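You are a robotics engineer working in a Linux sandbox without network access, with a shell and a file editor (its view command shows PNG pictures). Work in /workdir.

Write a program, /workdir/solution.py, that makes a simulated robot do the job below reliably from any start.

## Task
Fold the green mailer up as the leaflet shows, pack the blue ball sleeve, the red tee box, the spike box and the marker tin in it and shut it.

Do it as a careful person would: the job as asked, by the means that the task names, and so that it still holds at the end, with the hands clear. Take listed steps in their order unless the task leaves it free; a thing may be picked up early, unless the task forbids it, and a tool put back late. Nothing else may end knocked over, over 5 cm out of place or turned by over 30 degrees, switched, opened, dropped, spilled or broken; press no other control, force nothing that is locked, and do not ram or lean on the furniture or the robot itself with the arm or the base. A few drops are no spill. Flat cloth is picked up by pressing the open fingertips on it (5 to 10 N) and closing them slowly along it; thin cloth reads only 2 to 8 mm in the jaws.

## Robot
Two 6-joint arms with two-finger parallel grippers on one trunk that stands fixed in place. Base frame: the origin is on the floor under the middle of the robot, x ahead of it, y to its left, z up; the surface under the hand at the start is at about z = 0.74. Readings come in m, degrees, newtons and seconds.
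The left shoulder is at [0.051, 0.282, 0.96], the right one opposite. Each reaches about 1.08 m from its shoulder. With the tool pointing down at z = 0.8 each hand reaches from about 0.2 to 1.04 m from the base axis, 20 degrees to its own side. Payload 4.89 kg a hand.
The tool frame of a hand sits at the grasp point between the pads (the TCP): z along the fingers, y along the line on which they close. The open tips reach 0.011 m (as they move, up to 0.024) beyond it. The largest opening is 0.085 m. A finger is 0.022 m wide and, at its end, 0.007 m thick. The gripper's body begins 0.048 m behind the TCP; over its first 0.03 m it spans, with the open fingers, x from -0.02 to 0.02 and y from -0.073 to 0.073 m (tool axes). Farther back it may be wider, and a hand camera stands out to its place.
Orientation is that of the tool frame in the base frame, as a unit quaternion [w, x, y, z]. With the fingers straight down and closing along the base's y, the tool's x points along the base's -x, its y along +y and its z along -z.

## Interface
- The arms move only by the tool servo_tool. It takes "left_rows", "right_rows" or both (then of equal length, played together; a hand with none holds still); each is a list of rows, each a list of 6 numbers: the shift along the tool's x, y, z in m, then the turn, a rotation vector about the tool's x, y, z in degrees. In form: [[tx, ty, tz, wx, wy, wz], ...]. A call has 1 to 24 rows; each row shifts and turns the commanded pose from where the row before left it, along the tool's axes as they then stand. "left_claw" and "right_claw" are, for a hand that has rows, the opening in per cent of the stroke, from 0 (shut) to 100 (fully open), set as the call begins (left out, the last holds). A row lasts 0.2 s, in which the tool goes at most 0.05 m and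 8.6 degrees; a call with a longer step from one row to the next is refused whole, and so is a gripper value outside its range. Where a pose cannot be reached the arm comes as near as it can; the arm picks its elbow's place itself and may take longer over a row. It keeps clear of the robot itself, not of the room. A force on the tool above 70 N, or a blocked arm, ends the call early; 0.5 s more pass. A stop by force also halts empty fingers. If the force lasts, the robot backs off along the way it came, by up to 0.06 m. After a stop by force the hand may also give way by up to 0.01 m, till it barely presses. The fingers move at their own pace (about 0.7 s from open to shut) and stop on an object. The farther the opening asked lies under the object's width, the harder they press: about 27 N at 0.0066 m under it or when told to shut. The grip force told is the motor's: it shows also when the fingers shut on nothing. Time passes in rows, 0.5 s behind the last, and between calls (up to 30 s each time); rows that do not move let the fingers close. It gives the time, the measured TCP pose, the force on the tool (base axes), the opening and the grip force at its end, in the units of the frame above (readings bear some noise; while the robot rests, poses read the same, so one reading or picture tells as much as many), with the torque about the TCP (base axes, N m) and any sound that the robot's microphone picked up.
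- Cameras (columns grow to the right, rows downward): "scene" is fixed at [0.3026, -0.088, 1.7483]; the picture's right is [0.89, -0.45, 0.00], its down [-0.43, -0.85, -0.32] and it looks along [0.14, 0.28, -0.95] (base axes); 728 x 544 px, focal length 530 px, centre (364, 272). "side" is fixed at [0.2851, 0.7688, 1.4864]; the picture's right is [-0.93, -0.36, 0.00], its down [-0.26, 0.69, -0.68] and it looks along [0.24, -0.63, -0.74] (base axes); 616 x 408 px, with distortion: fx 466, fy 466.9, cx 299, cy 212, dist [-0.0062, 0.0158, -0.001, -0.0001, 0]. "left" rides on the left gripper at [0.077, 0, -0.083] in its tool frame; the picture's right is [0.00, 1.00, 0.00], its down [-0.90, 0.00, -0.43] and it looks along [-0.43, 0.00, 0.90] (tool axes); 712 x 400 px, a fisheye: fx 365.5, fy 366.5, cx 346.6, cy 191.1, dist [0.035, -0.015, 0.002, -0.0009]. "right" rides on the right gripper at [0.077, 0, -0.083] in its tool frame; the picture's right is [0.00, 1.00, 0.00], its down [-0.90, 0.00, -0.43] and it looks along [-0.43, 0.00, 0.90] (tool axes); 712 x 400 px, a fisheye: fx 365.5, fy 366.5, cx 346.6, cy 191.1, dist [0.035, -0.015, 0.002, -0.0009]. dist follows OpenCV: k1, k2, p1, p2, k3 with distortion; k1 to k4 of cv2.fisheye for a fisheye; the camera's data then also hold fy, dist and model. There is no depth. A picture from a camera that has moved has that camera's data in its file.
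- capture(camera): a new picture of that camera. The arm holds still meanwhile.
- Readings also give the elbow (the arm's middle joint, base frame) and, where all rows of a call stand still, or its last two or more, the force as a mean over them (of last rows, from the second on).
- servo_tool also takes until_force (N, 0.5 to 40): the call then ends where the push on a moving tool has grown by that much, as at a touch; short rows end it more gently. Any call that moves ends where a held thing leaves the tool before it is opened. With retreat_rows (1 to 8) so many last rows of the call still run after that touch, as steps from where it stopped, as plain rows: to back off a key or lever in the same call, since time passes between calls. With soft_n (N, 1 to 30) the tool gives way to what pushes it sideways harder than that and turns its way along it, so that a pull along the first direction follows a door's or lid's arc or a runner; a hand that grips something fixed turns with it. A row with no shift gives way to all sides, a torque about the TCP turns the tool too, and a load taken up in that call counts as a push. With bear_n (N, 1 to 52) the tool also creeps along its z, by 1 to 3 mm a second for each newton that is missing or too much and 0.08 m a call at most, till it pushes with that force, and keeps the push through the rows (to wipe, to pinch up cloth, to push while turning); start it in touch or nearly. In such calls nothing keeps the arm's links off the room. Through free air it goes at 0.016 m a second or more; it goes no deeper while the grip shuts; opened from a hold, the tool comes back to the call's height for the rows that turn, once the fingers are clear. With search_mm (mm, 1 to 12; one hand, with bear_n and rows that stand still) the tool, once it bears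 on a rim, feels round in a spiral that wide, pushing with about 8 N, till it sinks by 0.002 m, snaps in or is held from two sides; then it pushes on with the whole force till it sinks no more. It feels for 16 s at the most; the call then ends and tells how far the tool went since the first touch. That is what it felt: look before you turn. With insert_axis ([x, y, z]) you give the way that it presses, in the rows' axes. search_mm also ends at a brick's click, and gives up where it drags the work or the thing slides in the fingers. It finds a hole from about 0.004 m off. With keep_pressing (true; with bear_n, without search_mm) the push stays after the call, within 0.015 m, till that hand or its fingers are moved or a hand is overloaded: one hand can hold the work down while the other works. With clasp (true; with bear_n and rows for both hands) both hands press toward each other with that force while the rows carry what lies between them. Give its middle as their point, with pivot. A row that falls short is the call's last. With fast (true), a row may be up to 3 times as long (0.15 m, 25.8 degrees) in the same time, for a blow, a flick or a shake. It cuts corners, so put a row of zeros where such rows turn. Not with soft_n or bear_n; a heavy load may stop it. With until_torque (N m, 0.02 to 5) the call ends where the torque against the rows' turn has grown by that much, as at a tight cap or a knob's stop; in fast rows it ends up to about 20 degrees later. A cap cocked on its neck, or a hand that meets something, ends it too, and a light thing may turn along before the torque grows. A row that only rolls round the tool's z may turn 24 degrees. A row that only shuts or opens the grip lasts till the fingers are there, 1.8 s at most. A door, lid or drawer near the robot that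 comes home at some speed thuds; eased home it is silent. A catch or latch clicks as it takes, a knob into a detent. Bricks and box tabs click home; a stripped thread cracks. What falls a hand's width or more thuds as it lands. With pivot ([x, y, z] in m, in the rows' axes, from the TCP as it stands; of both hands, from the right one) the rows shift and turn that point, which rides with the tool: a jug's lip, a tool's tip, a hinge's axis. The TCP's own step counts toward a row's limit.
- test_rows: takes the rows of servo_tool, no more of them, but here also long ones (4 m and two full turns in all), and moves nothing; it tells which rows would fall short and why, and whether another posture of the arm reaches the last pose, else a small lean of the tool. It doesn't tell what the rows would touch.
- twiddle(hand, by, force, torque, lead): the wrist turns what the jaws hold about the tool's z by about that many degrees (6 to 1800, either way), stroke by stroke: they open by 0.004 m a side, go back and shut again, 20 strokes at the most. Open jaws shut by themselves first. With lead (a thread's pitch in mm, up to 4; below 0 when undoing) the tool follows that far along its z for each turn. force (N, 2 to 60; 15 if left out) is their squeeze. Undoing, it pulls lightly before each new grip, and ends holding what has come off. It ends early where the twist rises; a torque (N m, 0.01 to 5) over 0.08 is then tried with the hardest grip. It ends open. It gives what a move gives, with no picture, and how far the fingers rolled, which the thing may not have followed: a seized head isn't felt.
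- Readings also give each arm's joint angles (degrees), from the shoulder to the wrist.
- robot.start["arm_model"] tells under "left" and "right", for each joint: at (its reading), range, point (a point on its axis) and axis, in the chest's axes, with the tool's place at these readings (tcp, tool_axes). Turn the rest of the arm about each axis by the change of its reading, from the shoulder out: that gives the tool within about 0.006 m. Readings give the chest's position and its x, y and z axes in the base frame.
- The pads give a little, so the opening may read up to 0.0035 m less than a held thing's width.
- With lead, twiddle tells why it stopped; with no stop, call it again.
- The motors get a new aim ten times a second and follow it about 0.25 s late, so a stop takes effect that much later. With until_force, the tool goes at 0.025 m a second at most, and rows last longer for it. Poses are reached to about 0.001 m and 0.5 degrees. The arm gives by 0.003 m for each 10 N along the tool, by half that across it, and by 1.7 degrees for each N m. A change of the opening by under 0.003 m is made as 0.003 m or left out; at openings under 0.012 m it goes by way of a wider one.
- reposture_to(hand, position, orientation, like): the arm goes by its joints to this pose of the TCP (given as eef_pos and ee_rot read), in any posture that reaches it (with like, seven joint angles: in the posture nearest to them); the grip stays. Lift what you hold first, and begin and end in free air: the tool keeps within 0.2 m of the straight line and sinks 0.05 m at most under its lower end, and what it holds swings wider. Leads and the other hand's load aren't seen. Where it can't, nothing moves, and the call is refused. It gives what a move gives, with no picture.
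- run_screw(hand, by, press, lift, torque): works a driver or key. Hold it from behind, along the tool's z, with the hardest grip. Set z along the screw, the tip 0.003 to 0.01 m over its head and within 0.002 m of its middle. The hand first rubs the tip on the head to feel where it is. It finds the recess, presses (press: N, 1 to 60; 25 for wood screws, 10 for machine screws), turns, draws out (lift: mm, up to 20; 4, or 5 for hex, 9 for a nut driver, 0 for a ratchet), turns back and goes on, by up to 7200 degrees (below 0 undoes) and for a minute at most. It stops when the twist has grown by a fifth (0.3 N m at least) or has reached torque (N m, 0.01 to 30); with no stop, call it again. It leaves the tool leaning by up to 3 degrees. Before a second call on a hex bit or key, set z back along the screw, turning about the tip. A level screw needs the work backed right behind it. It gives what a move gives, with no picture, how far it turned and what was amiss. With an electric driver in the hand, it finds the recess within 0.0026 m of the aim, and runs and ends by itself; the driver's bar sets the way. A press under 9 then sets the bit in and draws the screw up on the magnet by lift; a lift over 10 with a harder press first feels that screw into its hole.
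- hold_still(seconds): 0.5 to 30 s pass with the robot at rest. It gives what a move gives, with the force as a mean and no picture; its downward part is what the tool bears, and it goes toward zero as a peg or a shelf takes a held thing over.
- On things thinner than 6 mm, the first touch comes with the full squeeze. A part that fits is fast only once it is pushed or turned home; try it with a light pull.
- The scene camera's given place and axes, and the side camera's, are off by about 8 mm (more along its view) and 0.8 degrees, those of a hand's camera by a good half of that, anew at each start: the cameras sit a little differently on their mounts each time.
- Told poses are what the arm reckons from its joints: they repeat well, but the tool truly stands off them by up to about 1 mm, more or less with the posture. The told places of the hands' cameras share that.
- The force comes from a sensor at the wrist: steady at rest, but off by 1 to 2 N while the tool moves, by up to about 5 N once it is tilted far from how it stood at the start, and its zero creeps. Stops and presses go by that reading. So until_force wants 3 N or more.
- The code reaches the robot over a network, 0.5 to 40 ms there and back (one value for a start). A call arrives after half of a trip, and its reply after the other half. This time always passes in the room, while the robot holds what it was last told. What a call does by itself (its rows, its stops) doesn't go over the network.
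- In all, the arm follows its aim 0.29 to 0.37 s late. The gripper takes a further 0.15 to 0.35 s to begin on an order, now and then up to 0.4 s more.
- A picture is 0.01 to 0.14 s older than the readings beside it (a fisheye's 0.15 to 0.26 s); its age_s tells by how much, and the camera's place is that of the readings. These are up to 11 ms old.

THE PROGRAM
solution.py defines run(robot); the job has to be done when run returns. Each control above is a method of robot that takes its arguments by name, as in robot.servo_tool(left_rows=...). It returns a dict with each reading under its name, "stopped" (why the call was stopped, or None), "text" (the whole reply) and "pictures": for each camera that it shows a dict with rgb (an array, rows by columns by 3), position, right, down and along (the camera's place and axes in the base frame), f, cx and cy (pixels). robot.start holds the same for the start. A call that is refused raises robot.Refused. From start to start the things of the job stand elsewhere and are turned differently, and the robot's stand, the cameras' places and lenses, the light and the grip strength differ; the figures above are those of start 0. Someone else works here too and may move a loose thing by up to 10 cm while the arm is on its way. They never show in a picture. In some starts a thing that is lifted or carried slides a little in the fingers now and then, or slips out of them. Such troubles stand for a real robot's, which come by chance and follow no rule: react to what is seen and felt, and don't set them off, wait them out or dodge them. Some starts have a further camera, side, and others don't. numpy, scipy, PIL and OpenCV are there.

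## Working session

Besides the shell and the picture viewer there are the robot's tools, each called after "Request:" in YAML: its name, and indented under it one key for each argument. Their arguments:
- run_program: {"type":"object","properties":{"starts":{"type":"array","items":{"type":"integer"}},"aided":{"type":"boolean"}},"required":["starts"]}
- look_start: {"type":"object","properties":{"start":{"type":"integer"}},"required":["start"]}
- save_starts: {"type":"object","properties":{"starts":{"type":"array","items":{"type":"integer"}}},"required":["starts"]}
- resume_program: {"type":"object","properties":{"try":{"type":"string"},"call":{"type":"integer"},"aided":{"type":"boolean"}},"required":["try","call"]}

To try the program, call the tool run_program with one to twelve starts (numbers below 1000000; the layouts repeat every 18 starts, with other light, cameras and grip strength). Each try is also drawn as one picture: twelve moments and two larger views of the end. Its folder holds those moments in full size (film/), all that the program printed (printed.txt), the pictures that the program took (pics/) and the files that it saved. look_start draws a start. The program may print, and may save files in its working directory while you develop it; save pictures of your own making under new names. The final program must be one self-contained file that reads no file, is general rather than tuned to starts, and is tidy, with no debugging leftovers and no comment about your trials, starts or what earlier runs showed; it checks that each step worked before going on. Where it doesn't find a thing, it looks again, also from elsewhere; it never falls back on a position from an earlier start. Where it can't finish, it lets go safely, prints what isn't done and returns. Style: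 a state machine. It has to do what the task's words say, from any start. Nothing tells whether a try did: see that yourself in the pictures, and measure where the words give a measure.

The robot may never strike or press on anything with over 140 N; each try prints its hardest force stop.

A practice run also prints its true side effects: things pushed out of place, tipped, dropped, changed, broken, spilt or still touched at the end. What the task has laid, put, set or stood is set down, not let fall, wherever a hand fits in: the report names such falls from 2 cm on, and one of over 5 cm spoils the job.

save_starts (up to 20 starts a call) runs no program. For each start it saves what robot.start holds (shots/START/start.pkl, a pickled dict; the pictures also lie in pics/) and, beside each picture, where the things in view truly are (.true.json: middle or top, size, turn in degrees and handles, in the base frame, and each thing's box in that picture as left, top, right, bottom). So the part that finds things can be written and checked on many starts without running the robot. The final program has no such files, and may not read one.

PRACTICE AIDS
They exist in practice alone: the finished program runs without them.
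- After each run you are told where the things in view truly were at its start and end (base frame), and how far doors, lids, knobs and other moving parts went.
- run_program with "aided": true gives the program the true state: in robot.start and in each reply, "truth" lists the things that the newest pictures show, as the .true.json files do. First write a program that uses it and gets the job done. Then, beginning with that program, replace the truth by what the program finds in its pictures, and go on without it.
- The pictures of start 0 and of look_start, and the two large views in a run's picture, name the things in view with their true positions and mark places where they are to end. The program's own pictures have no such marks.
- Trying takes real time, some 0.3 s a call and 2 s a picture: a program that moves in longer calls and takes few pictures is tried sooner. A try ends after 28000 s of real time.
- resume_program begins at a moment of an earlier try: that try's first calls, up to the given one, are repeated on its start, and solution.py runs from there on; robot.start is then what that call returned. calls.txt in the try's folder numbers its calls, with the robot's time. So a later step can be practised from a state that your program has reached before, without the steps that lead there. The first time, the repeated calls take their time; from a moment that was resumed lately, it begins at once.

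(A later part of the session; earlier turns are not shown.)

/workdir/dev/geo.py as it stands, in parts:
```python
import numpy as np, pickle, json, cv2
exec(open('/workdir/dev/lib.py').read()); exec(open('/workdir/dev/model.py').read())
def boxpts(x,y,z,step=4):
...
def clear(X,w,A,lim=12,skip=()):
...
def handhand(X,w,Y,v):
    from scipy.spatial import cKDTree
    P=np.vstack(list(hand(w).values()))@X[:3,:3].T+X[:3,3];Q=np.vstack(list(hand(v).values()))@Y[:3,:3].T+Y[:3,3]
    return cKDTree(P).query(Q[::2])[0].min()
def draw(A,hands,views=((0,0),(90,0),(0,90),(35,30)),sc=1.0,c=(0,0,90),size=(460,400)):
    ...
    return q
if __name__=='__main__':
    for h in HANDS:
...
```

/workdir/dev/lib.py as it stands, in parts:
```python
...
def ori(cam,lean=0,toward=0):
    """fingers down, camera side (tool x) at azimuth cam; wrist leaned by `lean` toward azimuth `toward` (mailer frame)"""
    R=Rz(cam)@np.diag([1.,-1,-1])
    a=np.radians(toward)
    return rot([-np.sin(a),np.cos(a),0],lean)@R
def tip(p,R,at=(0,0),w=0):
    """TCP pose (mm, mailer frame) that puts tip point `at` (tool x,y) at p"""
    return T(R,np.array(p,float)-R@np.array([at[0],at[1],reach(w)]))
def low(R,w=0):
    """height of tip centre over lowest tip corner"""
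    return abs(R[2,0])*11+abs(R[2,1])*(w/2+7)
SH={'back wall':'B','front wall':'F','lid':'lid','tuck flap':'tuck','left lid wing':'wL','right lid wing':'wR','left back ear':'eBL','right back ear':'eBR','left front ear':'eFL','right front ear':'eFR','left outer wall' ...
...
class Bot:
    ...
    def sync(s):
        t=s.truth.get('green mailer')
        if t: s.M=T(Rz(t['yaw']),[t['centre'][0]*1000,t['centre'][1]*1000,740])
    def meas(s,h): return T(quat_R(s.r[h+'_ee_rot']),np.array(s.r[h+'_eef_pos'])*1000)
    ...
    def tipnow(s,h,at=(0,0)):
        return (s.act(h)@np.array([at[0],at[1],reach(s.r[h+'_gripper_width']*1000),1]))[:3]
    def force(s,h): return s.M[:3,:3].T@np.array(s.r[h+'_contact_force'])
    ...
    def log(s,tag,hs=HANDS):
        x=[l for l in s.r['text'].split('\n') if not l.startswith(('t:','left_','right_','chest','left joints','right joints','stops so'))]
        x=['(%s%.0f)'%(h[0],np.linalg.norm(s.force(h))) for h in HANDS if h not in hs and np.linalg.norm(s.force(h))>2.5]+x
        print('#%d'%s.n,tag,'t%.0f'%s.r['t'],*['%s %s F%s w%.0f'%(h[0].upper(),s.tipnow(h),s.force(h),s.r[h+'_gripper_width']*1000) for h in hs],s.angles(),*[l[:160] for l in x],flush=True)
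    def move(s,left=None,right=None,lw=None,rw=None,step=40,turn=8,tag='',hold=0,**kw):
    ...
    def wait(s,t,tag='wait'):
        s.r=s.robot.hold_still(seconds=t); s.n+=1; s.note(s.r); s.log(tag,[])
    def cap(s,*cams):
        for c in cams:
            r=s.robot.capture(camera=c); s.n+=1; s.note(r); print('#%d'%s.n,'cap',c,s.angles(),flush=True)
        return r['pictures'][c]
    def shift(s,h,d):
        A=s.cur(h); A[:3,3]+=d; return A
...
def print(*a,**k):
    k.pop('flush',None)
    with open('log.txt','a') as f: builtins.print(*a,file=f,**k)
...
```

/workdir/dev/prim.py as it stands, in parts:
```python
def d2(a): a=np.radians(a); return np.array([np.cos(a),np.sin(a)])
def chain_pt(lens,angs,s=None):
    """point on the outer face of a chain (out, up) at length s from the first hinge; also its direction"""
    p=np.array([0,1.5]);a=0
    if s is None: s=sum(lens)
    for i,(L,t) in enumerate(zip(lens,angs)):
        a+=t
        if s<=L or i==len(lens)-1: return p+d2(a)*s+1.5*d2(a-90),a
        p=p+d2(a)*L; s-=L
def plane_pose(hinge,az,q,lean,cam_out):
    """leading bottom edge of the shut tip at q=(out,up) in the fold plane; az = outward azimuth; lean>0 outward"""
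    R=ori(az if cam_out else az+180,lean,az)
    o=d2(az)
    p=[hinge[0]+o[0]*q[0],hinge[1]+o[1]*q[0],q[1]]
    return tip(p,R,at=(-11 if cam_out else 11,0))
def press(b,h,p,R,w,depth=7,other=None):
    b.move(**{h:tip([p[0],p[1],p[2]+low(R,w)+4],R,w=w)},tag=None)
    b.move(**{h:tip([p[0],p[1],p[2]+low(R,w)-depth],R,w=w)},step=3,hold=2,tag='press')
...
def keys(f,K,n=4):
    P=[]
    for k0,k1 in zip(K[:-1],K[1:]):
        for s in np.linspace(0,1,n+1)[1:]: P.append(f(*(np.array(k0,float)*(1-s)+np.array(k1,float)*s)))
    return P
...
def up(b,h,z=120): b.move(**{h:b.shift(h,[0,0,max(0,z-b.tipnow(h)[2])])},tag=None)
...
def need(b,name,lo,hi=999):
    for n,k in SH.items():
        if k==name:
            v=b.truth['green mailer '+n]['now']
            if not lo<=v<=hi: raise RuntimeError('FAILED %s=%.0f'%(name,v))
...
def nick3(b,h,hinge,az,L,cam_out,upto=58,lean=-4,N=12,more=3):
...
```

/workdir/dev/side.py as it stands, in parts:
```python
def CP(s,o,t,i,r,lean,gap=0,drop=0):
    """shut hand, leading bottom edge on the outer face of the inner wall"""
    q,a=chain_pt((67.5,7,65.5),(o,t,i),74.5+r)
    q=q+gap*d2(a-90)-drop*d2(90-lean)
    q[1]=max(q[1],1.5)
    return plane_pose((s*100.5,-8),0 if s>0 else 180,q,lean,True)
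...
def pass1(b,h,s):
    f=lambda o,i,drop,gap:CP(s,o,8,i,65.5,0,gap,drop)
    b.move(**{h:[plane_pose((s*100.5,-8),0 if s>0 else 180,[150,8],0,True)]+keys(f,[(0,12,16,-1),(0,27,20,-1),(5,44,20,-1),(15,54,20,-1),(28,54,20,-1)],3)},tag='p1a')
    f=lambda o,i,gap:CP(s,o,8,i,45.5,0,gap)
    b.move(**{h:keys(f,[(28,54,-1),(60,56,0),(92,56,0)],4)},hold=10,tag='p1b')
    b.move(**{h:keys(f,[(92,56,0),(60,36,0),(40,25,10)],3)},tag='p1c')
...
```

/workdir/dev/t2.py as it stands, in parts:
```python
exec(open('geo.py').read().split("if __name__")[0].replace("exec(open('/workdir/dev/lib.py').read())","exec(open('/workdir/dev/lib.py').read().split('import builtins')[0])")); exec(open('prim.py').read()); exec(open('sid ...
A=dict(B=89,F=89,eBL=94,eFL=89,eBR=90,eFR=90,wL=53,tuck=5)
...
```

```bash
cd /workdir/dev; cat mk.sh; cat > e19.py <<'EOF'
def ang(b,k):
    for n,kk in SH.items():
        if kk==k: return b.truth['green mailer '+n]['now']
def VP(s,I,lam,w,v=0):
    """inner finger's pad corner at I=(u,z); wrist leaned outward by lam"""
    R=ori(-90,lam,0 if s>0 else 180); a=np.radians(lam)
    return tip([s*(I[0]+w/2*np.cos(a)),v,I[1]-w/2*np.sin(a)],R,w=w)
def Ipt(o,t,i,r,gap=0):
    q,a=chain_pt((67.5,7,65.5),(o,t,i),74.5+r); return q+gap*d2(a-90)+[100.5,0]
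def Vkey(t,i,r=40,zo=30,uo=102.3):
    I=Ipt(90,t,i,r); d=np.array([uo,zo])-I
    return I,np.degrees(np.arctan2(-d[1],d[0])),np.hypot(*d)
def roll(b,h,s):
    pass1(b,h,s)
    f=lambda o,t,i,lean,gap:CP(s,o,t,i,11,lean,gap)
    b.move(**{h:[f(46,0,30,25,22),f(46,0,30,25,0)]+keys(f,[(46,0,30,25,0),(90,4,38,5,0),(91,30,45,-8,0),(91,60,45,-15,0),(91,80,45,-18,0)],3)},tag='p2'); need(b,'oR',85)
    for k in range(7):
        if ang(b,'tR')>91 or b.force(h)[2]>35: break
        b.move(**{h:b.shift(h,[0,0,-2])},tag='deeper')
    b.wait(4)
    b.move(**{h:keys(f,[(91,90,45,-18,0),(88,55,35,-5,2),(60,45,30,0,8),(45,40,30,0,25)],2)},tag='p2off')
def vsq(b,h,s):
    I,lam,w=Vkey(60,40)
    f=lambda o,t,i,l,gap:VP(s,Ipt(o,t,i,40,gap),l,w)
    up(b,h,130)
    b.move(**{h:[f(50,52,32,50,50),f(50,52,32,50,12)],h[0]+'w':w},step=49,tag='at')
    b.move(**{h:keys(f,[(50,52,32,50,12),(50,52,32,50,0),(70,54,34,46,0),(90,60,40,lam,0)],3)},tag='in')
    for t,i in ((68,47),(75,55),(81,63),(86,71),(89,79),(90,86)):
        I,lam,w=Vkey(t,i)
        b.move(**{h:VP(s,I,lam,w),h[0]+'w':w},hold=1,tag='V%d,%d w%.0f'%(t,i,w))
    b.cap('side')
    b.move(**{h:VP(s,[93.5,28],0,8),h[0]+'w':8},hold=2,tag='shut')
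    b.move(**{h:b.shift(h,[0,0,-3])},hold=1,step=2,tag='drag')
    b.move(**{h[0]+'w':0},hold=3,tag='hard')
    b.move(**{h:b.shift(h,[0,0,-2])},hold=1,step=2,tag='drag')
    b.move(**{h[0]+'w':20},hold=3,tag='open')
    b.move(**{h[0]+'w':40},hold=3,tag='open')
def run(robot):
    b=Bot(robot); b.strict=True; b.watch=['tR','iR']; h='right'; s=1
    R=ori(-135,12,-135)
    b.move(left=b.shift('left',[0,0,40]),tag='l'); b.cmd['left']=b.meas('left')
    b.move(left=[tip([-200,-90,110],ori(180)),tip([-40,-70,110],R),tip([-40,-1,110],R)],lw=0,right=[plane_pose((s*175,0),0,[72,110],-4,True)],step=49,tag='l')
    b.sync()
    press(b,'left',[-40,-1,3],R,0,7); b.sync()
    nick3(b,h,(s*175,0),0,65.5,True,N=9,more=2)
    b.move(left=b.shift('left',[0,0,2]),tag='ease')
    roll(b,h,s); b.sync(); vsq(b,h,s)
    up(b,h,100); b.last={}; b.cap('side','right')
EOF
cat > off.py <<'EOF'
exec(open('/workdir/dev/geo.py').read().split("if __name__")[0].replace("exec(open('/workdir/dev/lib.py').read())","exec(open('/workdir/dev/lib.py').read().split('import builtins')[0])")); exec(open('/workdir/dev/prim.py').read()); exec(open('/workdir/dev/side.py').read())
from PIL import Image
def cl(X,w,A,lim=6,skip=()): return {k:float(v) for k,v in clear(X,w,A,lim,skip).items()}
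EOF
cat > t3.py <<'EOF'
exec(open('off.py').read()); exec(open('e19.py').read())
A=dict(B=89,F=89,eBL=94,eFL=89,eBR=90,eFR=90,wL=53,tuck=5)
X=tip([-40,-1,3+low(ori(-135,12,-135))],ori(-135,12,-135))
I,lam,w=Vkey(60,40); print(I,lam,w)
ims=[]
for o,t,i,l,g in [(50,52,32,50,12),(50,52,32,50,0),(70,54,34,46,0),(90,60,40,lam,0)]:
    Y=VP(1,Ipt(o,t,i,40,g),l,w); B=dict(A,oR=o,tR=t,iR=i); print(o,t,i,round(handhand(X,0,Y,w)),cl(Y,w,B)); ims.append(draw(B,[(Y,w)],views=((0,0),),sc=2,c=(120,0,80)))
for t,i in ((68,47),(75,55),(81,63),(86,71),(89,79),(90,86)):
    I,lam,w=Vkey(t,i); Y=VP(1,I,lam,w); B=dict(A,oR=90,tR=t,iR=i); print(t,i,I,round(lam),round(w),round(handhand(X,0,Y,w)),cl(Y,w,B)); ims.append(draw(B,[(Y,w)],views=((0,0),),sc=2,c=(120,0,80)))
Image.fromarray(np.vstack([np.hstack(ims[1:4]),np.hstack(ims[5::2])])).save('../v/a.png')
EOF
python t3.py
```

```text
#!/bin/bash
cat /workdir/dev/lib.py "$@" > /workdir/solution.py; python3 -m py_compile /workdir/solution.py
echo 'print("\n"*0,end="")' >/dev/null
[54.8 67. ] 37.93144403182984 60.24107799085418
50 52 32 125 {}
50 52 32 118 {'pad+:iR': -0.1}
70 54 34 86 {'pad+:iR': -0.1}
90 60 40 64 {'pad+:iR': -0.1, 'pad-:eBR': 3.2, 'pad-:eFR': 3.2, 'pad-:oR': 0.2}
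68 47 [57.1 56.1] 30 52 60 {'pad+:iR': -0.1, 'pad-:eBR': 3.2, 'pad-:eFR': 3.2, 'pad-:oR': 0.2}
75 55 [62.1 46.2] 22 43 58 {'pad+:iR': -0.2, 'pad-:eBR': 3.1, 'pad-:eFR': 3.1, 'pad-:oR': 0.1}
81 63 [68.9 38.6] 14 35 55 {'pad+:iR': 0.2, 'pad-:eBR': 3.5, 'pad-:eFR': 3.5, 'pad-:oR': 0.5}
86 71 [76.5 33.3] 7 26 46 {'pad+:iR': 0.0, 'pad-:eBR': 3.3, 'pad-:eFR': 3.3, 'pad-:oR': 0.3}
89 79 [83.7 30.3] 1 19 39 {'pad+:iR': 0.2, 'pad-:eBR': 3.5, 'pad-:eFR': 3.5, 'pad-:oR': 0.5, 'pad-:tR': 2.7, 'link:oR': 4.3, 'link:tR': 5.4}
90 86 [89.2 29.2] -3 13 35 {'pad+:iR': -0.1, 'pad-:eBR': 1.9, 'pad-:eFR': 1.9, 'pad-:oR': -1.4, 'pad-:tR': 0.1, 'pad-:iR': 5.1, 'link:oR': 1.9, 'link:tR': 1.9}
```

View /workdir/v/a.png

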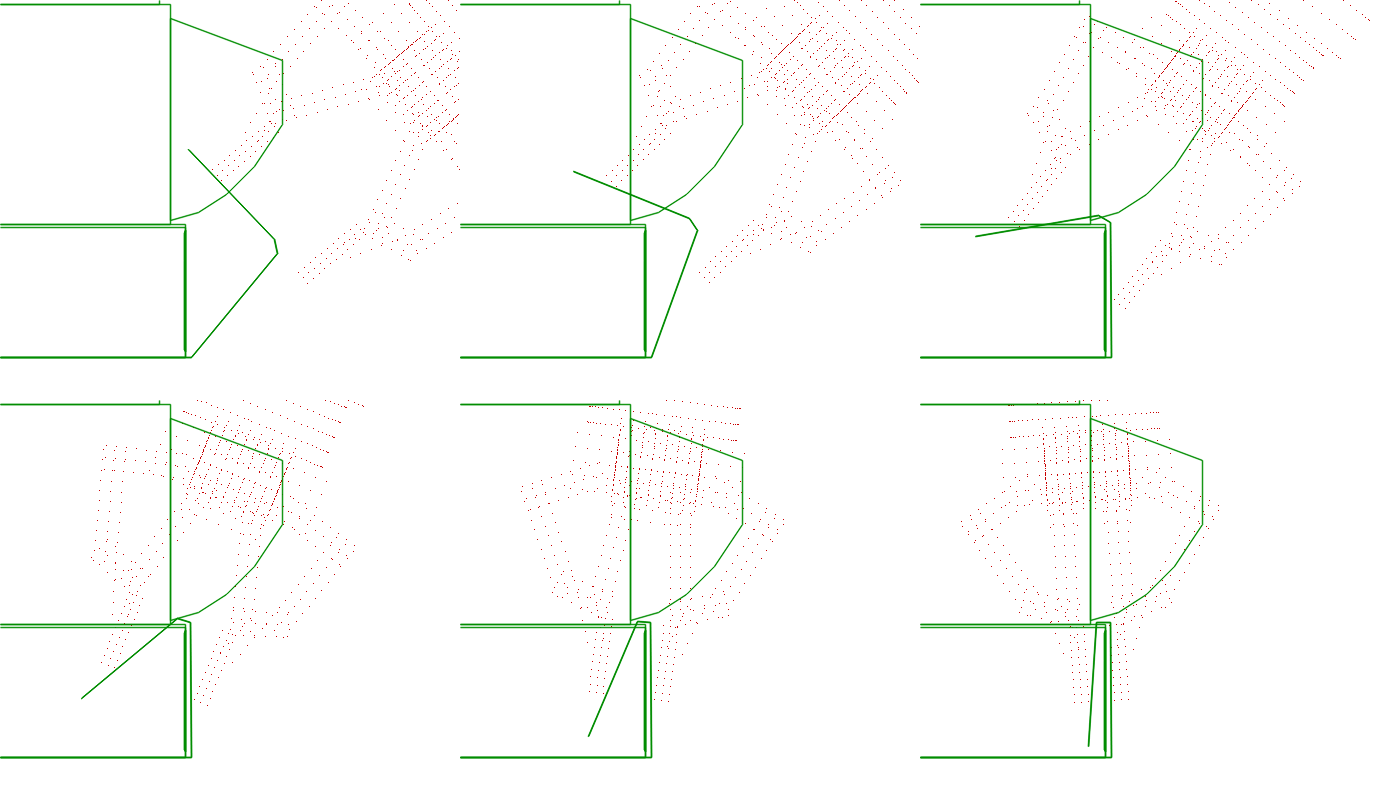

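```bash
cd /workdir/dev; sed -i 's/return I,np.degrees(np.arctan2(-d\[1\],d\[0\])),np.hypot(\*d)/return I,max(0,np.degrees(np.arctan2(-d[1],d[0]))),np.hypot(*d)/; s/r=40,zo=30/r=40,zo=29/' e19.py; ./mk.sh model.py prim.py side.py e19.py
```

```text
(no output)
```

Request:
resume_program:
  try: "030_start4"
  call: 74
  aided: true

```text
start 4: the program ran to its end; ended at 263 s after 40 calls; force stops 0; side effects: prize box is still touched; picture: runs/040_start4/film.png
truly, at the start (base frame, m): green mailer middle [0.429, 0.252, 0.741], turned -90.0 degrees; blue ball sleeve middle [0.549, -0.045, 0.772], turned -19.0 degrees; green mailer inside top [0.433, 0.252, 0.743], turned -90.0 degrees; red tee box middle [0.524, -0.119, 0.76], turned -19.0 degrees; spike box middle [0.457, -0.178, 0.762], turned -19.0 degrees; marker tin middle [0.543, -0.207, 0.759], turned -19.0 degrees; prize goods board middle [0.524, -0.119, 0.744], turned -19.0 degrees; green mailer back wall middle [0.519, 0.252, 0.741], turned to -0.0 degrees (shut 90.0, open 0.0); green mailer right back ear middle [0.518, 0.13, 0.741], turned to 0.0 degrees (shut 90.0, open 0.0); green mailer lid middle [0.608, 0.253, 0.741], turned to -0.0 degrees (shut 90.0, open 0.0); green mailer right lid wing middle [0.608, 0.138, 0.741], turned to 0.0 degrees (shut 90.0, open 0.0); green mailer right outer wall middle [0.43, 0.118, 0.741], turned to -0.0 degrees (shut 90.0, open 0.0); green mailer right wall top middle [0.43, 0.081, 0.741], turned to 0.0 degrees (shut 90.0, open 0.0); green mailer left back ear middle [0.517, 0.375, 0.741], turned to 0.0 degrees (shut 90.0, open 0.0); green mailer tuck flap middle [0.692, 0.253, 0.741], turned to -0.0 degrees (shut 90.0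, open 0.0); green mailer right inner wall middle [0.43, 0.044, 0.741], turned to 0.0 degrees (shut 90.0, open 0.0)
truly, at the end (base frame, m): green mailer middle [0.434, 0.246, 0.741], turned -86.0 degrees; blue ball sleeve middle [0.549, -0.045, 0.772], turned -19.0 degrees; green mailer inside top [0.438, 0.246, 0.743], turned -86.0 degrees; red tee box middle [0.524, -0.119, 0.76], turned -19.0 degrees; spike box middle [0.457, -0.178, 0.762], turned -19.0 degrees; marker tin middle [0.543, -0.207, 0.759], turned -19.0 degrees; green mailer right inner wall middle [0.442, 0.132, 0.818], turned to 37.8 degrees (shut 90.0, open 0.0); green mailer left front ear middle [0.396, 0.342, 0.774], turned to 88.8 degrees (shut 90.0, open 0.0); green mailer left back ear middle [0.461, 0.344, 0.774], turned to 93.7 degrees (shut 90.0, open 0.0); green mailer right lid wing middle [0.501, 0.136, 0.863], turned to -0.7 degrees (shut 90.0, open 0.0); green mailer front wall middle [0.377, 0.242, 0.775], turned to 88.8 degrees (shut 90.0, open 0.0); green mailer right wall top middle [0.443, 0.104, 0.797], turned to 57.6 degrees (shut 90.0, open 0.0); green mailer back wall middle [0.492, 0.25, 0.775], turned to 88.1 degrees (shut 90.0, open 0.0); green mailer right front ear middle [0.409, 0.146, 0.774], turned to 89.3 degrees (shut 90.0, open 0.0); green mailer left outer wall middle [0.426, 0.38, 0.742], turned to 0.5 degrees (shut 90.0, open 0.0); green mailer right outer wall middle [0.442, 0.124, 0.768], turned to 50.6 degrees (shut 90.0, open 0.0)
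truly, parts that move: green mailer back wall turns from 90 (shut) to 0 (open) degrees: -0 at the start, -0 to 89.3 on the way, 88.1 at the end; green mailer right back ear turns from 90 (shut) to 0 (open) degrees: 0 at the start, 0 to 90.3 on the way, 89.2 at the end; green mailer lid turns from 90 (shut) to 0 (open) degrees: -0 at the start, -0 to 1.3 on the way, 1.3 at the end; green mailer right lid wing turns from 90 (shut) to 0 (open) degrees: 0 at the start, -0.8 to 0 on the way, -0.7 at the end; green mailer right outer wall turns from 90 (shut) to 0 (open) degrees: -0 at the start, -0.1 to 89.9 on the way, 50.6 at the end; green mailer right wall top turns from 90 (shut) to 0 (open) degrees: 0 at the start, -0.5 to 98.2 on the way, 57.6 at the end; green mailer left back ear turns from 90 (shut) to 0 (open) degrees: 0 at the start, 0 to 93.9 on the way, 93.7 at the end; green mailer tuck flap turns from 90 (shut) to 0 (open) degrees: -0 at the start, -0 to 5.4 on the way, 5.4 at the end
```

```bash
cd /workdir/runs; cat 040_start4/log.txt | cut -c1-200; ls 040_start4/pics
```

```text
#1 l t196 L [-196.1    5.5   36.3] F[ 0.8 -0.1 -0.2] w85 B=89 F=89 tuck=5 wL=53 eBL=94 eFL=89 tR? iR? | -0 -1 1 y0 t0
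#2 l t200 L [-40.5  -0.5 110.6] F[ 1.2 -0.1  0.3] w0 R [258.   -0.8 110.2] F[-0.4  0.4  0.7] w0 | -0 -1 1 y0 t0
#4 press t203 L [-40.6  -0.6   4.8] F[ 1.6 -1.9 17.1] w0 eFR=93 tR? | 0 0 1 y0 t0
#7 edge t206 R [251.   -2.7   0.8] F[4.7 1.1 0.7] w0 | 0 0 1 y0 t0 (l18)
#8 edge+ t208 R [251.   -2.7   0.8] F[7.1 1.7 1.8] w0 | 0 0 1 y0 t0 (l17)
#9 lift t210 R [242.7  -1.9  33.3] F[ 8.5 -0.2  1.9] w0 tR=14 iR=14 | -1 1 1 y0 t0 (l17)
#10 lift t212 R [220.6  -1.5  57.3] F[6.8 0.  6.9] w0 tR=11 iR=47 | -1 1 1 y0 t0 (l17)
#11 free t213 R [261.2  -1.5  60.8] F[-0.1  0.7  0.2] w0 tR=0 iR=19 | -1 1 1 y0 t0 (l17)
#12 ease t214 L [-41.5  -0.3   4.7] F[-1.8 -0.4 11.8] w0 | -1 1 1 y0 t0
#13 p1a t217 R [178.   -9.4  83.2] F[1.8 1.3 0.5] w0 oR=23 tR=14 iR=53 | -2 1 1 y0 t0 (l12)
#14 p1b t221 R [67.7 -9.3 96.4] F[-0.2  0.2  1.4] w0 oR=87 iR=56 | -2 1 1 y0 t0 (l12)
#15 p1c t223 R [192.6  -9.7  91. ] F[0.  0.7 0.2] w0 oR=44 tR=3 iR=29 | -2 1 1 y0 t0 (l12)
#16 p2 t227 R [92.1 -9.1 73.1] F[-0.6 -0.4  8.6] w0 eBR=90 oR=90 tR=58 iR=51 | -2 1 1 y0 t0 (l11)
#17 deeper t228 R [91.8 -9.1 71.7] F[-0.6  1.9 10.2] w0 tR=67 iR=43 | -2 1 1 y0 t0 (l12)
#18 deeper t229 R [92.1 -9.  70.1] F[ 0.2 -0.1 11.5] w0 tR=82 iR=35 | -2 1 1 y0 t0 (l11)
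#19 deeper t230 R [91.8 -9.2 68.3] F[ 0.  -1.  11.9] w0 tR=96 iR=30 | -2 1 1 y0 t0 (l12)
#20 wait t234 tR=98 | -2 1 1 y0 t0 (l11) (r11)
#21 p2off t236 R [179.4  -9.2  78. ] F[-0.3  0.6 -0.1] w0 eFR=90 oR=50 tR=56 | -2 1 1 y0 t0 (l12)
#23 at t241 R [144.3  -1.8  74.9] F[ 1.9 -0.3 -1.4] w61 | 1 -0 1 y0 t0 (l11)
#24 in t243 R [79.7 -1.8 48.8] F[2.  0.7 0.4] w61 oR=87 tR=66 iR=33 | 1 -0 1 y0 t0 (l11)
#25 V68,47 w53 t245 R [80.  -1.7 43. ] F[ 1.6  0.7 -0.5] w53 tR=75 iR=37 | -0 0 1 y0 t0 (l11)
#26 V75,55 w44 t246 R [82.7 -1.7 37.5] F[ 1.3  0.3 -0.7] w44 tR=84 iR=43 | -0 0 1 y0 t0 (l11)
#27 V81,63 w35 t248 R [85.9 -1.4 33.6] F[ 1.5  0.2 -0.9] w34 oR=90 tR=92 iR=49 | -0 0 1 y0 t0 (l11)
#28 V86,71 w26 t250 R [89.5 -1.4 31.6] F[1.  1.  2.2] w27 tR=98 iR=54 | -0 0 1 y0 t0 (l12)
   STOP 29 stopped in row 2 (right hand): the held thing left the tool; the commanded pose is now the measured one
#29 V89,79 w19 t252 R [93.  -2.  30.3] F[0.  0.6 0.5] w22 iR=64 | 1 -0 1 y0 t0 stopped in row 2 (right hand): the held thing left the tool; the commanded pose is now the measured one
#30 V90,86 w13 t253 R [95.1  0.2 30.8] F[0.2 0.3 2.5] w21 | 3 1 1 y0 t0
#31 cap side | 3 1 1 y0 t0
#32 shut t254 R [95.7  0.5 30.9] F[-1.5 -0.4  4.6] w21 | 3 2 1 y0 t0
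#33 drag t255 R [95.8  0.6 30.9] F[-0.3 -0.5 11.2] w21 iR=65 | 3 2 1 y0 t0
#34 hard t256 R [95.8  0.6 30.9] F[-0.  -0.3 11.2] w21 tR=96 | 3 2 1 y0 t0
#35 drag t258 R [96.   0.7 30.9] F[ 0.8 -1.2 15.5] w21 | 3 2 1 y0 t0
#36 open t260 R [96.2  0.7 31.3] F[0.5 0.3 3.4] w21 | 4 2 1 y0 t0
#37 open t262 R [95.9  0.6 32.7] F[-0.9  0.   1. ] w40 tR=91 iR=56 | 5 2 1 y0 t0
#39 cap side B=88 F=89 eBL=94 eBR=89 eFL=89 eFR=89 tR=58 iR=38 | 10 1 1 y1 t0
#40 cap right oR=51 | 10 1 1 y1 t0
100_side.json
100_side.png
135_side.json
135_side.png
144_side.json
144_side.png
145_right.json
145_right.png
```

```bash
cd /workdir/runs/040_start4; tail -16 calls.txt | cut -c1-260; python3 -c "
from PIL import Image
a=Image.open('pics/135_side.png'); print(a.size)
b=Image.open('pics/145_right.png')
c=a.crop((200,150,400,300)).resize((800,600),Image.LANCZOS)
o=Image.new('RGB',(1512,600)); o.paste(c,(0,0)); o.paste(b,(800,0)); o.save('/workdir/v/a.png')"
```

```text
99 244.7 s servo_tool
100 246.4 s servo_tool
101 248.0 s servo_tool
102 249.9 s servo_tool
103 251.5 s servo_tool
104 252.6 s servo_tool
105 252.6 s capture
106 253.8 s servo_tool
107 255.1 s servo_tool
108 256.5 s servo_tool
109 257.5 s servo_tool
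110 260.0 s servo_tool
111 261.6 s servo_tool
112 262.7 s servo_tool
113 262.7 s capture
114 262.7 s capture
(616, 408)
```

View /workdir/v/a.png

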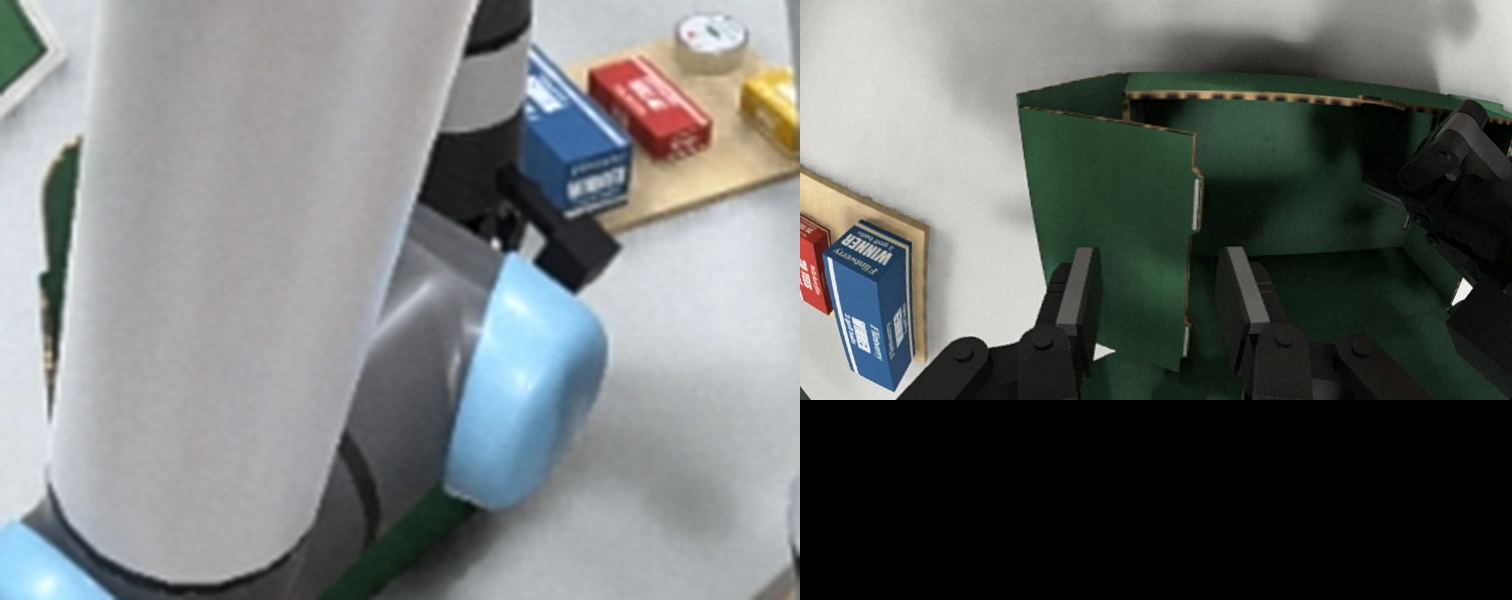

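View /workdir/v/blank.png

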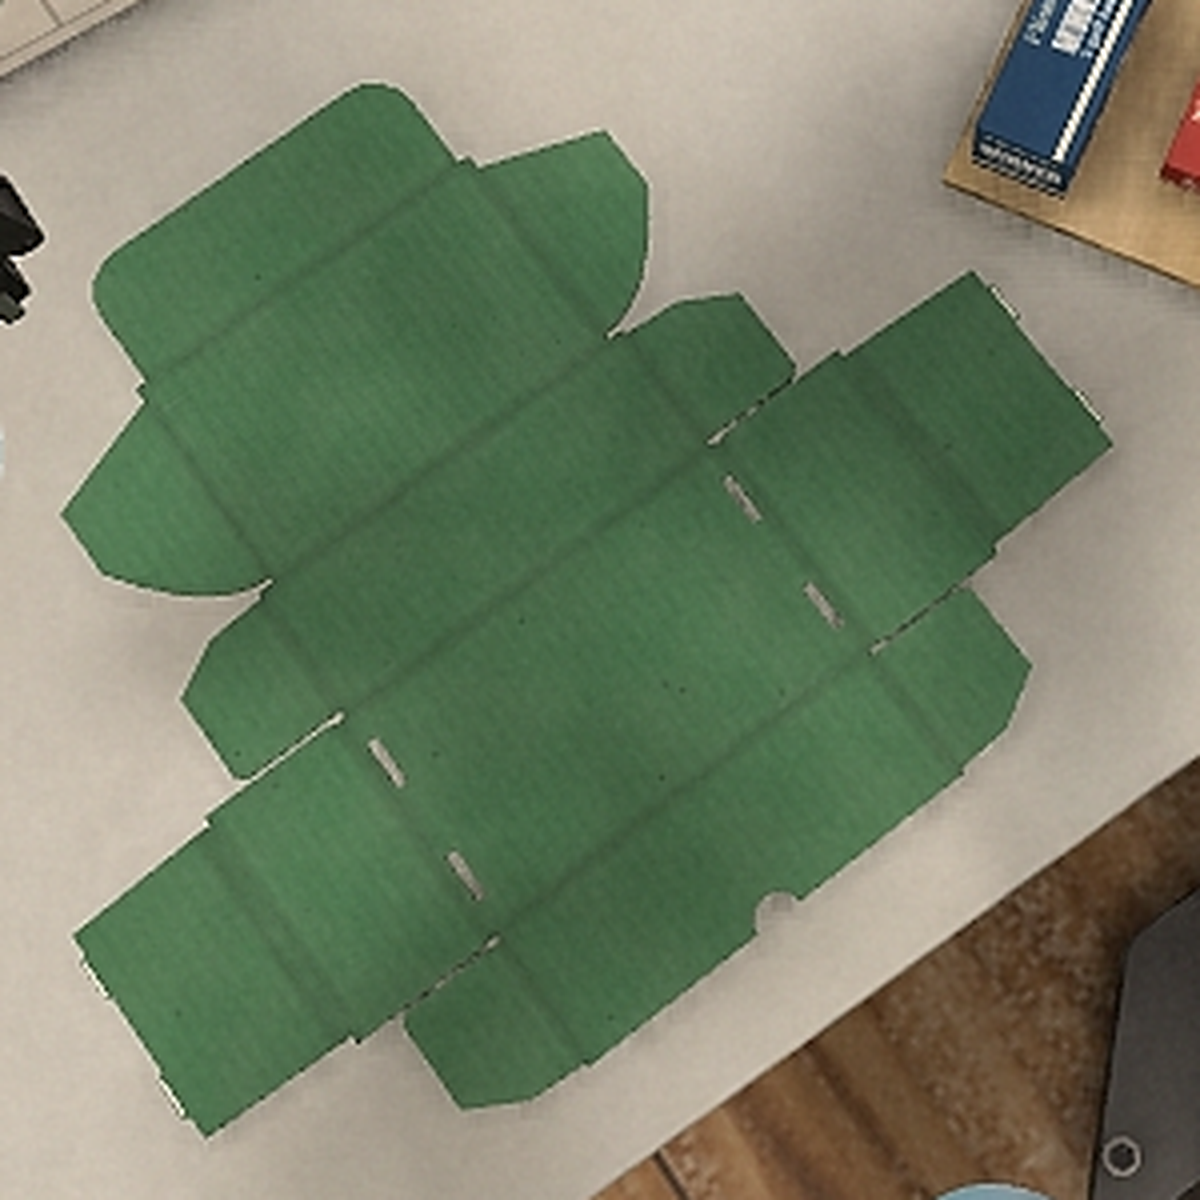

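```bash
cd /workdir/runs; for r in 026 028 031 032 033 034 035; do echo == $r; (cat ${r}_start4/log.txt 2>/dev/null || cat ${r}_start4/printed.txt) | grep -E "tR|iR|oR|tL|iL|oL" | tail -16 | cut -c1-130; done
```

```text
== 026
== 028
#15 p1c t258 R [193.5   0.8  90.5] F[-0.2  0.4  0.4] w0 oR=45 tR=1 iR=31 | -1 1 1 y-0 t0 (l28)
#18 (90, 4, 38, 5, 0) t263 R [106.2  -0.5  83.9] F[ 1.9 -0.1  0.5] w0 eBR=90 oR=90 | -1 1 1 y-0 t0 (l28)
#19 (91, 30, 45, -8, 0) t264 R [97.8  0.8 81.8] F[4.5 1.5 4.6] w0 tR=15 iR=55 | -1 1 1 y-0 t0 (l28)
#20 (91, 60, 45, -18, 0) t266 R [93.9  0.8 76.7] F[1.5 2.1 6.5] w0 tR=34 iR=65 | -1 1 1 y-0 t0 (l28)
#21 (91, 85, 45, -22, 0) t267 R [93.3  0.7 71.4] F[ 0.   0.7 10.9] w0 oR=89 tR=68 iR=48 | -1 1 1 y-0 t0 (l28)
#23 wait t271 tR=72 iR=43 | -1 1 1 y-0 t0 (l28) (r10)
#24 p2off t273 R [185.2   0.6  72.9] F[-0.6  0.7  0.6] w0 eBR=88 oR=50 tR=38 iR=34 | -1 1 1 y-0 t0 (l28)
#28 (90, 60, 45, 42, 0) t280 R [89.8  0.3 63.7] F[0.7 0.9 1.3] w71 oR=89 tR=58 iR=47 | -1 1 1 y-0 t0 (l28)
#29 (92, 88, 45, 42, 0) t282 R [96.5  0.1 41.2] F[-0.5  0.7  1.8] w71 tR=74 iR=58 | -1 1 1 y-0 t0 (l28)
#30 (91, 90, 60, 42, 0) t283 R [106.7   0.3  33.6] F[-2.5  0.   0.4] w71 eFR=89 iR=76 | -1 1 1 y-0 t0 (l28)
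#31 sq34 t285 R [95.4  0.3 29.4] F[-0.8 -0.3  0.9] w34 tR=72 iR=87 | -1 1 1 y-0 t0 (l28)
#32 sq22 t286 R [95.6  0.3 27.1] F[-1.4 -0.8  1.1] w22 iR=95 | -1 1 1 y-0 t0 (l28)
#33 sq14 t287 R [95.9  0.1 26.5] F[-7.1  1.2  2.3] w15 iR=102 | -1 1 1 y-0 t0 (l28)
#34 shut t289 R [97.5  0.4 26.2] F[-3.7  0.3  2.7] w9 tR=70 iR=110 | 0 1 1 y-0 t0 (l28)
#36 open t291 R [97.4  0.1 27.5] F[-1.1  0.9  0.8] w31 tR=66 iR=98 | 0 1 1 y-0 t0 (l28)
#38 cap side tR=41 iR=60 | 0 1 1 y-0 t0
== 031
#14 p1c t223 R [192.7  -1.   90.6] F[-0.6  0.2  0.2] w0 oR=45 tR=1 iR=29 | -1 1 1 y0 t0 (l43)
#17 (90, 4, 38, 5, 0) t229 R [105.2  -1.6  84.8] F[ 1.2 -0.2  0.5] w0 eBR=90 oR=90 tR=3 iR=30 | -1 1 1 y0 t0 (l43)
#18 (91, 30, 45, -8, 0) t230 R [98.1 -0.6 82.3] F[4.3 1.4 4.2] w0 eBR=97 tR=15 iR=51 | -1 1 1 y0 t0 (l43)
#19 (91, 60, 45, -18, 0) t232 R [92.9 -0.2 76.7] F[0.5 0.8 6.7] w0 tR=40 iR=56 | -1 1 1 y0 t0 (l43)
#20 (91, 85, 45, -22, 0) t233 R [93.1 -0.3 71.1] F[-0.   1.7  8.9] w0 eBR=90 tR=71 iR=43 | -1 1 1 y0 t0 (l42)
#22 wait t237 oR=89 tR=74 iR=41 | -1 1 1 y0 t0 (l43) (r9)
#23 p2off t239 R [184.3  -1.5  73.2] F[-0.2 -0.1 -0.3] w0 oR=50 tR=40 iR=30 | -1 1 1 y0 t0 (l43)
#27 (90, 60, 45, 42, 0) t247 R [88.4 -0.7 63.8] F[0.8 0.6 1. ] w70 oR=90 tR=61 iR=41 | -1 1 1 y0 t0 (l43)
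#28 (92, 88, 45, 42, 0) t249 R [94.9 -1.5 41. ] F[-0.3  0.5  2.1] w70 tR=75 iR=57 | -1 1 1 y0 t0 (l43)
#29 (91, 90, 60, 42, 0) t250 R [104.5  -1.5  33.3] F[-2.1  0.   1.1] w71 eFR=89 oR=88 tR=78 iR=69 | -1 1 1 y0 t0 (l43)
#30 sq34 t252 R [94.  -1.  29.3] F[-0.8  0.9  0.7] w34 tR=76 iR=82 | -1 1 1 y0 t0 (l42)
#31 sq22 t253 R [94.2 -1.1 26.7] F[-1.6 -0.5  1. ] w22 iR=91 | -1 1 1 y0 t0 (l43)
#32 sq14 t254 R [94.6 -1.1 26.1] F[-6.2  1.   2.4] w16 tR=74 iR=98 | -1 1 1 y0 t0 (l44)
#33 shut t255 R [97.4 -0.8 26.4] F[-0.7  0.4  5.9] w9 oR=90 tR=69 iR=111 | -1 1 1 y0 t0 (l42)
#35 open t259 R [97.5 -1.5 27.7] F[-1.5  0.3  0.7] w31 tR=65 iR=100 | -1 1 1 y0 t0 (l43)
#37 cap side B=87 F=81 eBL=94 eBR=90 eFL=89 eFR=88 oR=51 tR=43 iR=61 | -1 1 1 y0 t0
== 032
#14 p1c t222 R [ 74.    2.  101.1] F[ 0.5 -0.   0.8] w0 B=83 oL=0 oR=90 tR=7 iR=42 | -10 13 1 y8 t0 stopped in row 2 (left hand): 
#15 p2 t225 R [93.2 -0.1 77.4] F[0.1 0.1 0.8] w0 oR=70 tR=4 iR=34 | -48 16 1 y4 t0 right hand out of reach, approached as far as t
#22 p2off t236 R [179.5  -1.1  77.7] F[0.  0.3 0.2] w0 oR=45 tR=1 iR=27 | -53 15 1 y3 t0
#25 in t243 R [110.4  -0.3  29.3] F[0.2 0.1 0.8] w70 B=82 oR=69 iR=28 | -84 19 1 y0 t0
#26 sq34 t245 R [93.9 -0.4 28.5] F[ 1.1 -0.1  0.2] w34 oR=66 iR=30 | -96 20 1 y-1 t0
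#28 sq14 t248 R [96.2 -0.4 24.5] F[-0.1  0.3  0.1] w14 oR=63 | -98 20 1 y-1 t0
#32 hard t254 R [96.4 -0.5 12.9] F[0.5 0.9 0.5] w0 oR=62 | -100 20 1 y-1 t0
#33 open t256 R [96.5 -0.6 14.4] F[0.5 1.  0.2] w40 oR=64 iR=29 | -101 20 1 y-1 t0
#35 cap side B=82 F=88 eBR=90 eFL=89 eFR=87 oR=49 tR=2 iR=27 | -101 20 1 y-1 t0
#37 at t260 R [217.8  -0.4  94.5] F[0.1 0.2 0.7] w70 oR=45 | -101 20 1 y-1 t0
#38 in t263 R [109.6  -0.2  29.8] F[0.7 1.1 1. ] w70 F=85 eFR=76 oR=33 tR=5 iR=71 | -108 19 2 y0 t0
#39 sq34 t265 R [93.6 -0.6 24.1] F[1.1 0.1 0.1] w34 oR=40 iR=64 | -108 18 2 y0 t0
#40 sq22 t266 R [94.9 -0.2 19.3] F[0.5 0.7 0.2] w22 F=83 eFR=78 oR=42 iR=62 | -107 18 2 y0 t0
#41 sq14 t267 R [95.  -0.2 16.1] F[0.5 0.2 0.2] w14 oR=43 iR=60 | -107 18 2 y0 t0
#46 open t275 R [96.3  0.   5.5] F[0.6 0.8 0. ] w40 eFR=80 oR=51 tR=3 iR=52 | -107 17 2 y1 t0
#48 cap side B=81 F=82 eBR=90 eFL=88 eFR=79 oR=45 tR=2 iR=42 | -107 17 1 y1 t0
== 033
#25 (91, 92, 65, 42) t234 R [105.6  -1.3  30.1] F[-0.1  0.7  0. ] w60 iR? | -2 1 1 y0 t0 (l14)
#26 sq34 t236 R [94.6 -0.8 29.1] F[ 0.5  0.4 -0.4] w34 iR? | -2 1 1 y0 t0 (l14)
#27 sq22 t237 R [95.8 -0.7 27.4] F[-0.1  0.6 -0.2] w22 iR? | -2 1 1 y0 t0 (l14)
#28 sq14 t238 R [96.1 -0.8 25.2] F[-0.2  0.2 -0.4] w14 iR? | -2 1 1 y0 t0 (l14)
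#29 sq11 t239 R [97.6 -0.7 23.4] F[-0.2  0.3  0. ] w11 iR? | -1 1 1 y0 t0 (l15)
#30 shut t242 R [97.5 -0.9 18.6] F[0.2 0.4 0.3] w8 eFR=91 iR? | -1 1 1 y0 t0 (l14)
#31 drag t243 R [97.8 -1.4 12.7] F[0.1 0.3 0.2] w8 iR? | -1 1 1 y0 t0 (l14)
#32 hard t245 R [96.8 -1.1 13. ] F[-0.6  0.9 -0.1] w3 eFR=89 iR? | -1 1 1 y0 t0 (l14)
#33 open t247 R [96.9 -1.2 14.8] F[0.1 0.4 0. ] w40 iR? | -1 1 1 y0 t0 (l14)
#34 sq34 t248 R [94.8 -1.1 19.3] F[ 0.1  0.5 -0.1] w34 iR? | -1 1 1 y0 t0 (l14)
#35 sq22 t249 R [95.2 -1.3 14.2] F[0.  0.8 0.2] w22 iR? | -1 1 1 y0 t0 (l14)
#36 sq14 t250 R [96.6 -0.8 10.1] F[-0.3  0.2  0. ] w14 iR? | -1 1 1 y0 t0 (l14)
#37 sq11 t252 R [97.2 -0.4 15.4] F[-0.2  0.5 -0.5] w11 iR? | -1 1 1 y0 t0 (l14)
#38 shut t254 R [97.4 -0.9  9.9] F[0.2 0.6 0.1] w8 iR? | -1 1 1 y0 t0 (l14)
#43 cap side B=88 F=89 wL=53 eBL=94 eBR=89 eFL=89 eFR=88 tR? iR? | -1 1 1 y0 t0
#44 cap right tR? iR? | -1 1 1 y0 t0
== 034
#1 l t196 L [-196.3    5.7   36.7] F[ 0.5 -0.  -0.5] w85 B=89 F=89 tuck=5 wL=53 eBL=94 eFL=89 tR? iR? | -0 -1 1 y0 t0
#4 press t203 L [-40.   -1.6   4.7] F[ 1.5 -3.5 23.6] w0 eFR=93 tR? | 0 0 1 y0 t0
#9 lift t210 R [242.4  -1.7  34.2] F[12.  -0.1  3.6] w0 tR=14 iR=15 | 0 1 1 y0 t0 (l23)
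#10 lift t212 R [219.7  -1.4  57.9] F[6.  0.6 6.8] w0 tR=10 iR=49 | -1 1 1 y0 t0 (l23)
#11 free t213 R [261.7  -2.2  60.3] F[-0.2  0.3  0.3] w0 tR=-1 iR=19 | -1 1 1 y0 t0 (l23)
#13 a t219 R [203.7  -2.1  83.1] F[ 0.5  0.6 -0.3] w60 iR=28 | -1 1 1 y0 t0 (l23)
== 035
#31 sq22 t244 R [94.9 -1.6 26.8] F[0.3 1.  1. ] w22 oR=16 tR=7 iR=154 | -2 3 1 y1 t0 (l21)
#33 sq11 t246 R [96.6 -1.1 23. ] F[0.3 1.  1.4] w11 oR=14 tR=10 | -2 3 1 y1 t0 (l21)
#34 shut t248 R [96.8 -1.3 17.6] F[0.5 0.7 2.1] w8 tR=16 | -2 3 1 y1 t0 (l22)
#35 drag t250 R [97.  -1.1 12.9] F[-0.2  1.3  2.3] w8 tR=20 | -2 3 1 y1 t0 (l21)
#36 hard t252 R [96.9 -1.6 12.5] F[-0.7 -0.3  2.1] w3 eFR=89 oR=11 tR=15 | -2 3 1 y1 t0 (l22)
#37 open t254 R [96.2 -1.5 14.6] F[-2.3  1.2  1. ] w42 oR=-0 tR=9 | -2 3 1 y1 t0 (l22)
#38 sq34 t255 R [93.8 -1.3 19.7] F[-2.5 -1.   1.3] w35 iR=150 | -2 3 1 y1 t0 (l22)
#39 sq22 t256 R [94.3 -1.2 13.9] F[-2.  -1.7  1.8] w22 tR=12 iR=154 | -2 3 1 y1 t0 (l21)
#40 sq14 t257 R [95.7 -1.3 10.1] F[-1.9 -0.5  1.7] w14 tR=16 | -2 3 1 y1 t0 (l22)
#41 sq11 t258 R [96.5 -1.3 14.6] F[-0.6  1.6  1. ] w11 oR=4 tR=12 | -2 3 1 y1 t0 (l22)
#42 shut t260 R [96.9 -1.5  9.9] F[-1.   1.1  2.1] w8 tR=17 | -2 3 1 y1 t0 (l22)
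#43 drag t261 R [96.6 -1.3  5.1] F[-1.3  1.4  2.1] w8 tR=22 | -2 3 1 y1 t0 (l22)
#44 hard t263 R [97.  -1.5  4.7] F[1.4 0.6 1.6] w3 oR=8 | -2 3 1 y1 t0 (l22)
#45 open t265 R [95.3 -1.8  7.4] F[-2.9  0.3  1.5] w42 oR=-0 tR=16 | -1 3 1 y1 t0 (l22)
#47 cap side B=89 F=89 eBL=94 eBR=90 eFL=89 eFR=89 tR? iR=93 | -1 3 1 y1 t0
#48 cap right tR? | -1 3 1 y1 t0
```

```bash
cd /workdir/dev; python3 - <<'EOF'
s=open('lib.py').read()
s=s.replace("""'%s %s F%s w%.0f'%(h[0].upper(),s.tipnow(h),s.force(h),s.r[h+'_gripper_width']*1000)""","""'%s %s F%s w%.1f g%.0f'%(h[0].upper(),s.tipnow(h),s.force(h),s.r[h+'_gripper_width']*1000,s.r[h+'_finger_force'])""")
open('lib.py','w').write(s)
EOF
cat > e20.py <<'EOF'
def ang(b,k):
    for n,kk in SH.items():
        if kk==k: return b.truth['green mailer '+n]['now']
def VP(s,I,lam,w,v=0):
    """inner finger's pad corner at I=(u,z); wrist leaned outward by lam"""
    R=ori(-90,lam,0 if s>0 else 180); a=np.radians(lam)
    return tip([s*(I[0]+w/2*np.cos(a)),v,I[1]-w/2*np.sin(a)],R,w=w)
def Ipt(o,t,i,r,gap=0):
    q,a=chain_pt((67.5,7,65.5),(o,t,i),74.5+r); return q+gap*d2(a-90)+[100.5,0]
def Vkey(t,i,r=40,zo=29,uo=102.3):
    I=Ipt(90,t,i,r); d=np.array([uo,zo])-I
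    return I,max(0,np.degrees(np.arctan2(-d[1],d[0]))),np.hypot(*d)
def p2(b,h,s,tmax,t0=0):
    f=lambda o,t,i,lean,gap:CP(s,o,t,i,11,lean,gap)
    i0=ang(b,'iR') if t0 else 30
    b.move(**{h:[f(46,t0,i0,25,22),f(46,t0,i0,25,0)]+keys(f,[(46,t0,i0,25,0),(90,t0+4,38,5,0),(91,max(30,t0+10),45,-8,0),(91,60,45,-15,0),(91,80,45,-18,0)],3),h[0]+'w':0},tag='p2'); need(b,'oR',85)
    for k in range(9):
        if ang(b,'tR')>tmax or b.force(h)[2]>35: break
        b.move(**{h:b.shift(h,[0,0,-1.5])},tag='deeper')
    b.wait(2)
    b.move(**{h:keys(f,[(91,90,45,-18,0),(88,55,35,-5,2),(60,45,30,0,8),(45,40,30,0,25)],2)},tag='p2off')
def vsq(b,h,s):
    b.sync()
    t0,i0=ang(b,'tR'),ang(b,'iR')
    I,lam,w=Vkey(t0+5,i0+8)
    f=lambda o,t,i,l,gap:VP(s,Ipt(o,t,i,40,gap),l,w)
    up(b,h,130)
    b.move(**{h:[f(50,t0,i0,50,50),f(50,t0,i0,50,12)],h[0]+'w':w},step=49,tag='at')
    b.move(**{h:keys(f,[(50,t0,i0,50,12),(50,t0,i0,50,0),(70,t0+2,i0+2,46,0),(90,t0+5,i0+8,lam,0)],3)},tag='in')
    for t,i,r,zo in ((68,47,40,29),(75,55,42,28),(80,64,46,25),(82,73,50,22),(82,82,52,20)):
        if t+i<t0+i0+18: continue
        I,lam,w=Vkey(t,i,r,zo)
        b.move(**{h:VP(s,I,lam,w),h[0]+'w':w},hold=0,tag='V%d,%d w%.0f'%(t,i,w))
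    for w in (17,13,10):
        b.move(**{h:VP(s,[102.2-w,19],0,w),h[0]+'w':w},hold=1,tag='w%d'%w)
    b.move(**{h:VP(s,[94,19],0,7),h[0]+'w':7},hold=2,tag='shut')
    for k in range(4): b.move(**{h:b.shift(h,[0,0,-3.5])},hold=1,step=2,tag='drag')
    b.cmd[h]=b.meas(h)
    b.move(**{h[0]+'w':13},hold=3,tag='open')
    b.move(**{h[0]+'w':40},hold=3,tag='open')
    up(b,h,100)
def run(robot):
    b=Bot(robot); b.strict=True; b.watch=['tR','iR']; h='right'; s=1
    R=ori(-135,12,-135)
    b.move(left=b.shift('left',[0,0,40]),tag='l'); b.cmd['left']=b.meas('left')
    b.move(left=[tip([-200,-90,110],ori(180)),tip([-40,-70,110],R),tip([-40,-1,110],R)],lw=0,right=[plane_pose((s*175,0),0,[72,110],-4,True)],step=49,tag='l')
    b.sync()
    press(b,'left',[-40,-1,3],R,0,7); b.sync()
    nick3(b,h,(s*175,0),0,65.5,True,N=9,more=2)
    b.move(left=b.shift('left',[0,0,1.5]),tag='ease')
    pass1(b,h,s); p2(b,h,s,76); vsq(b,h,s)
    b.last={}; b.cap('right')
    if ang(b,'oR')<80:
        b.move(right=b.shift(h,[0,0,30]),rw=0,tag=None); b.sync()
        p2(b,h,s,92,ang(b,'tR')); vsq(b,h,s)
        b.last={}; b.cap('right')
EOF
./mk.sh model.py prim.py side.py e20.py
```

```text
(no output)
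```

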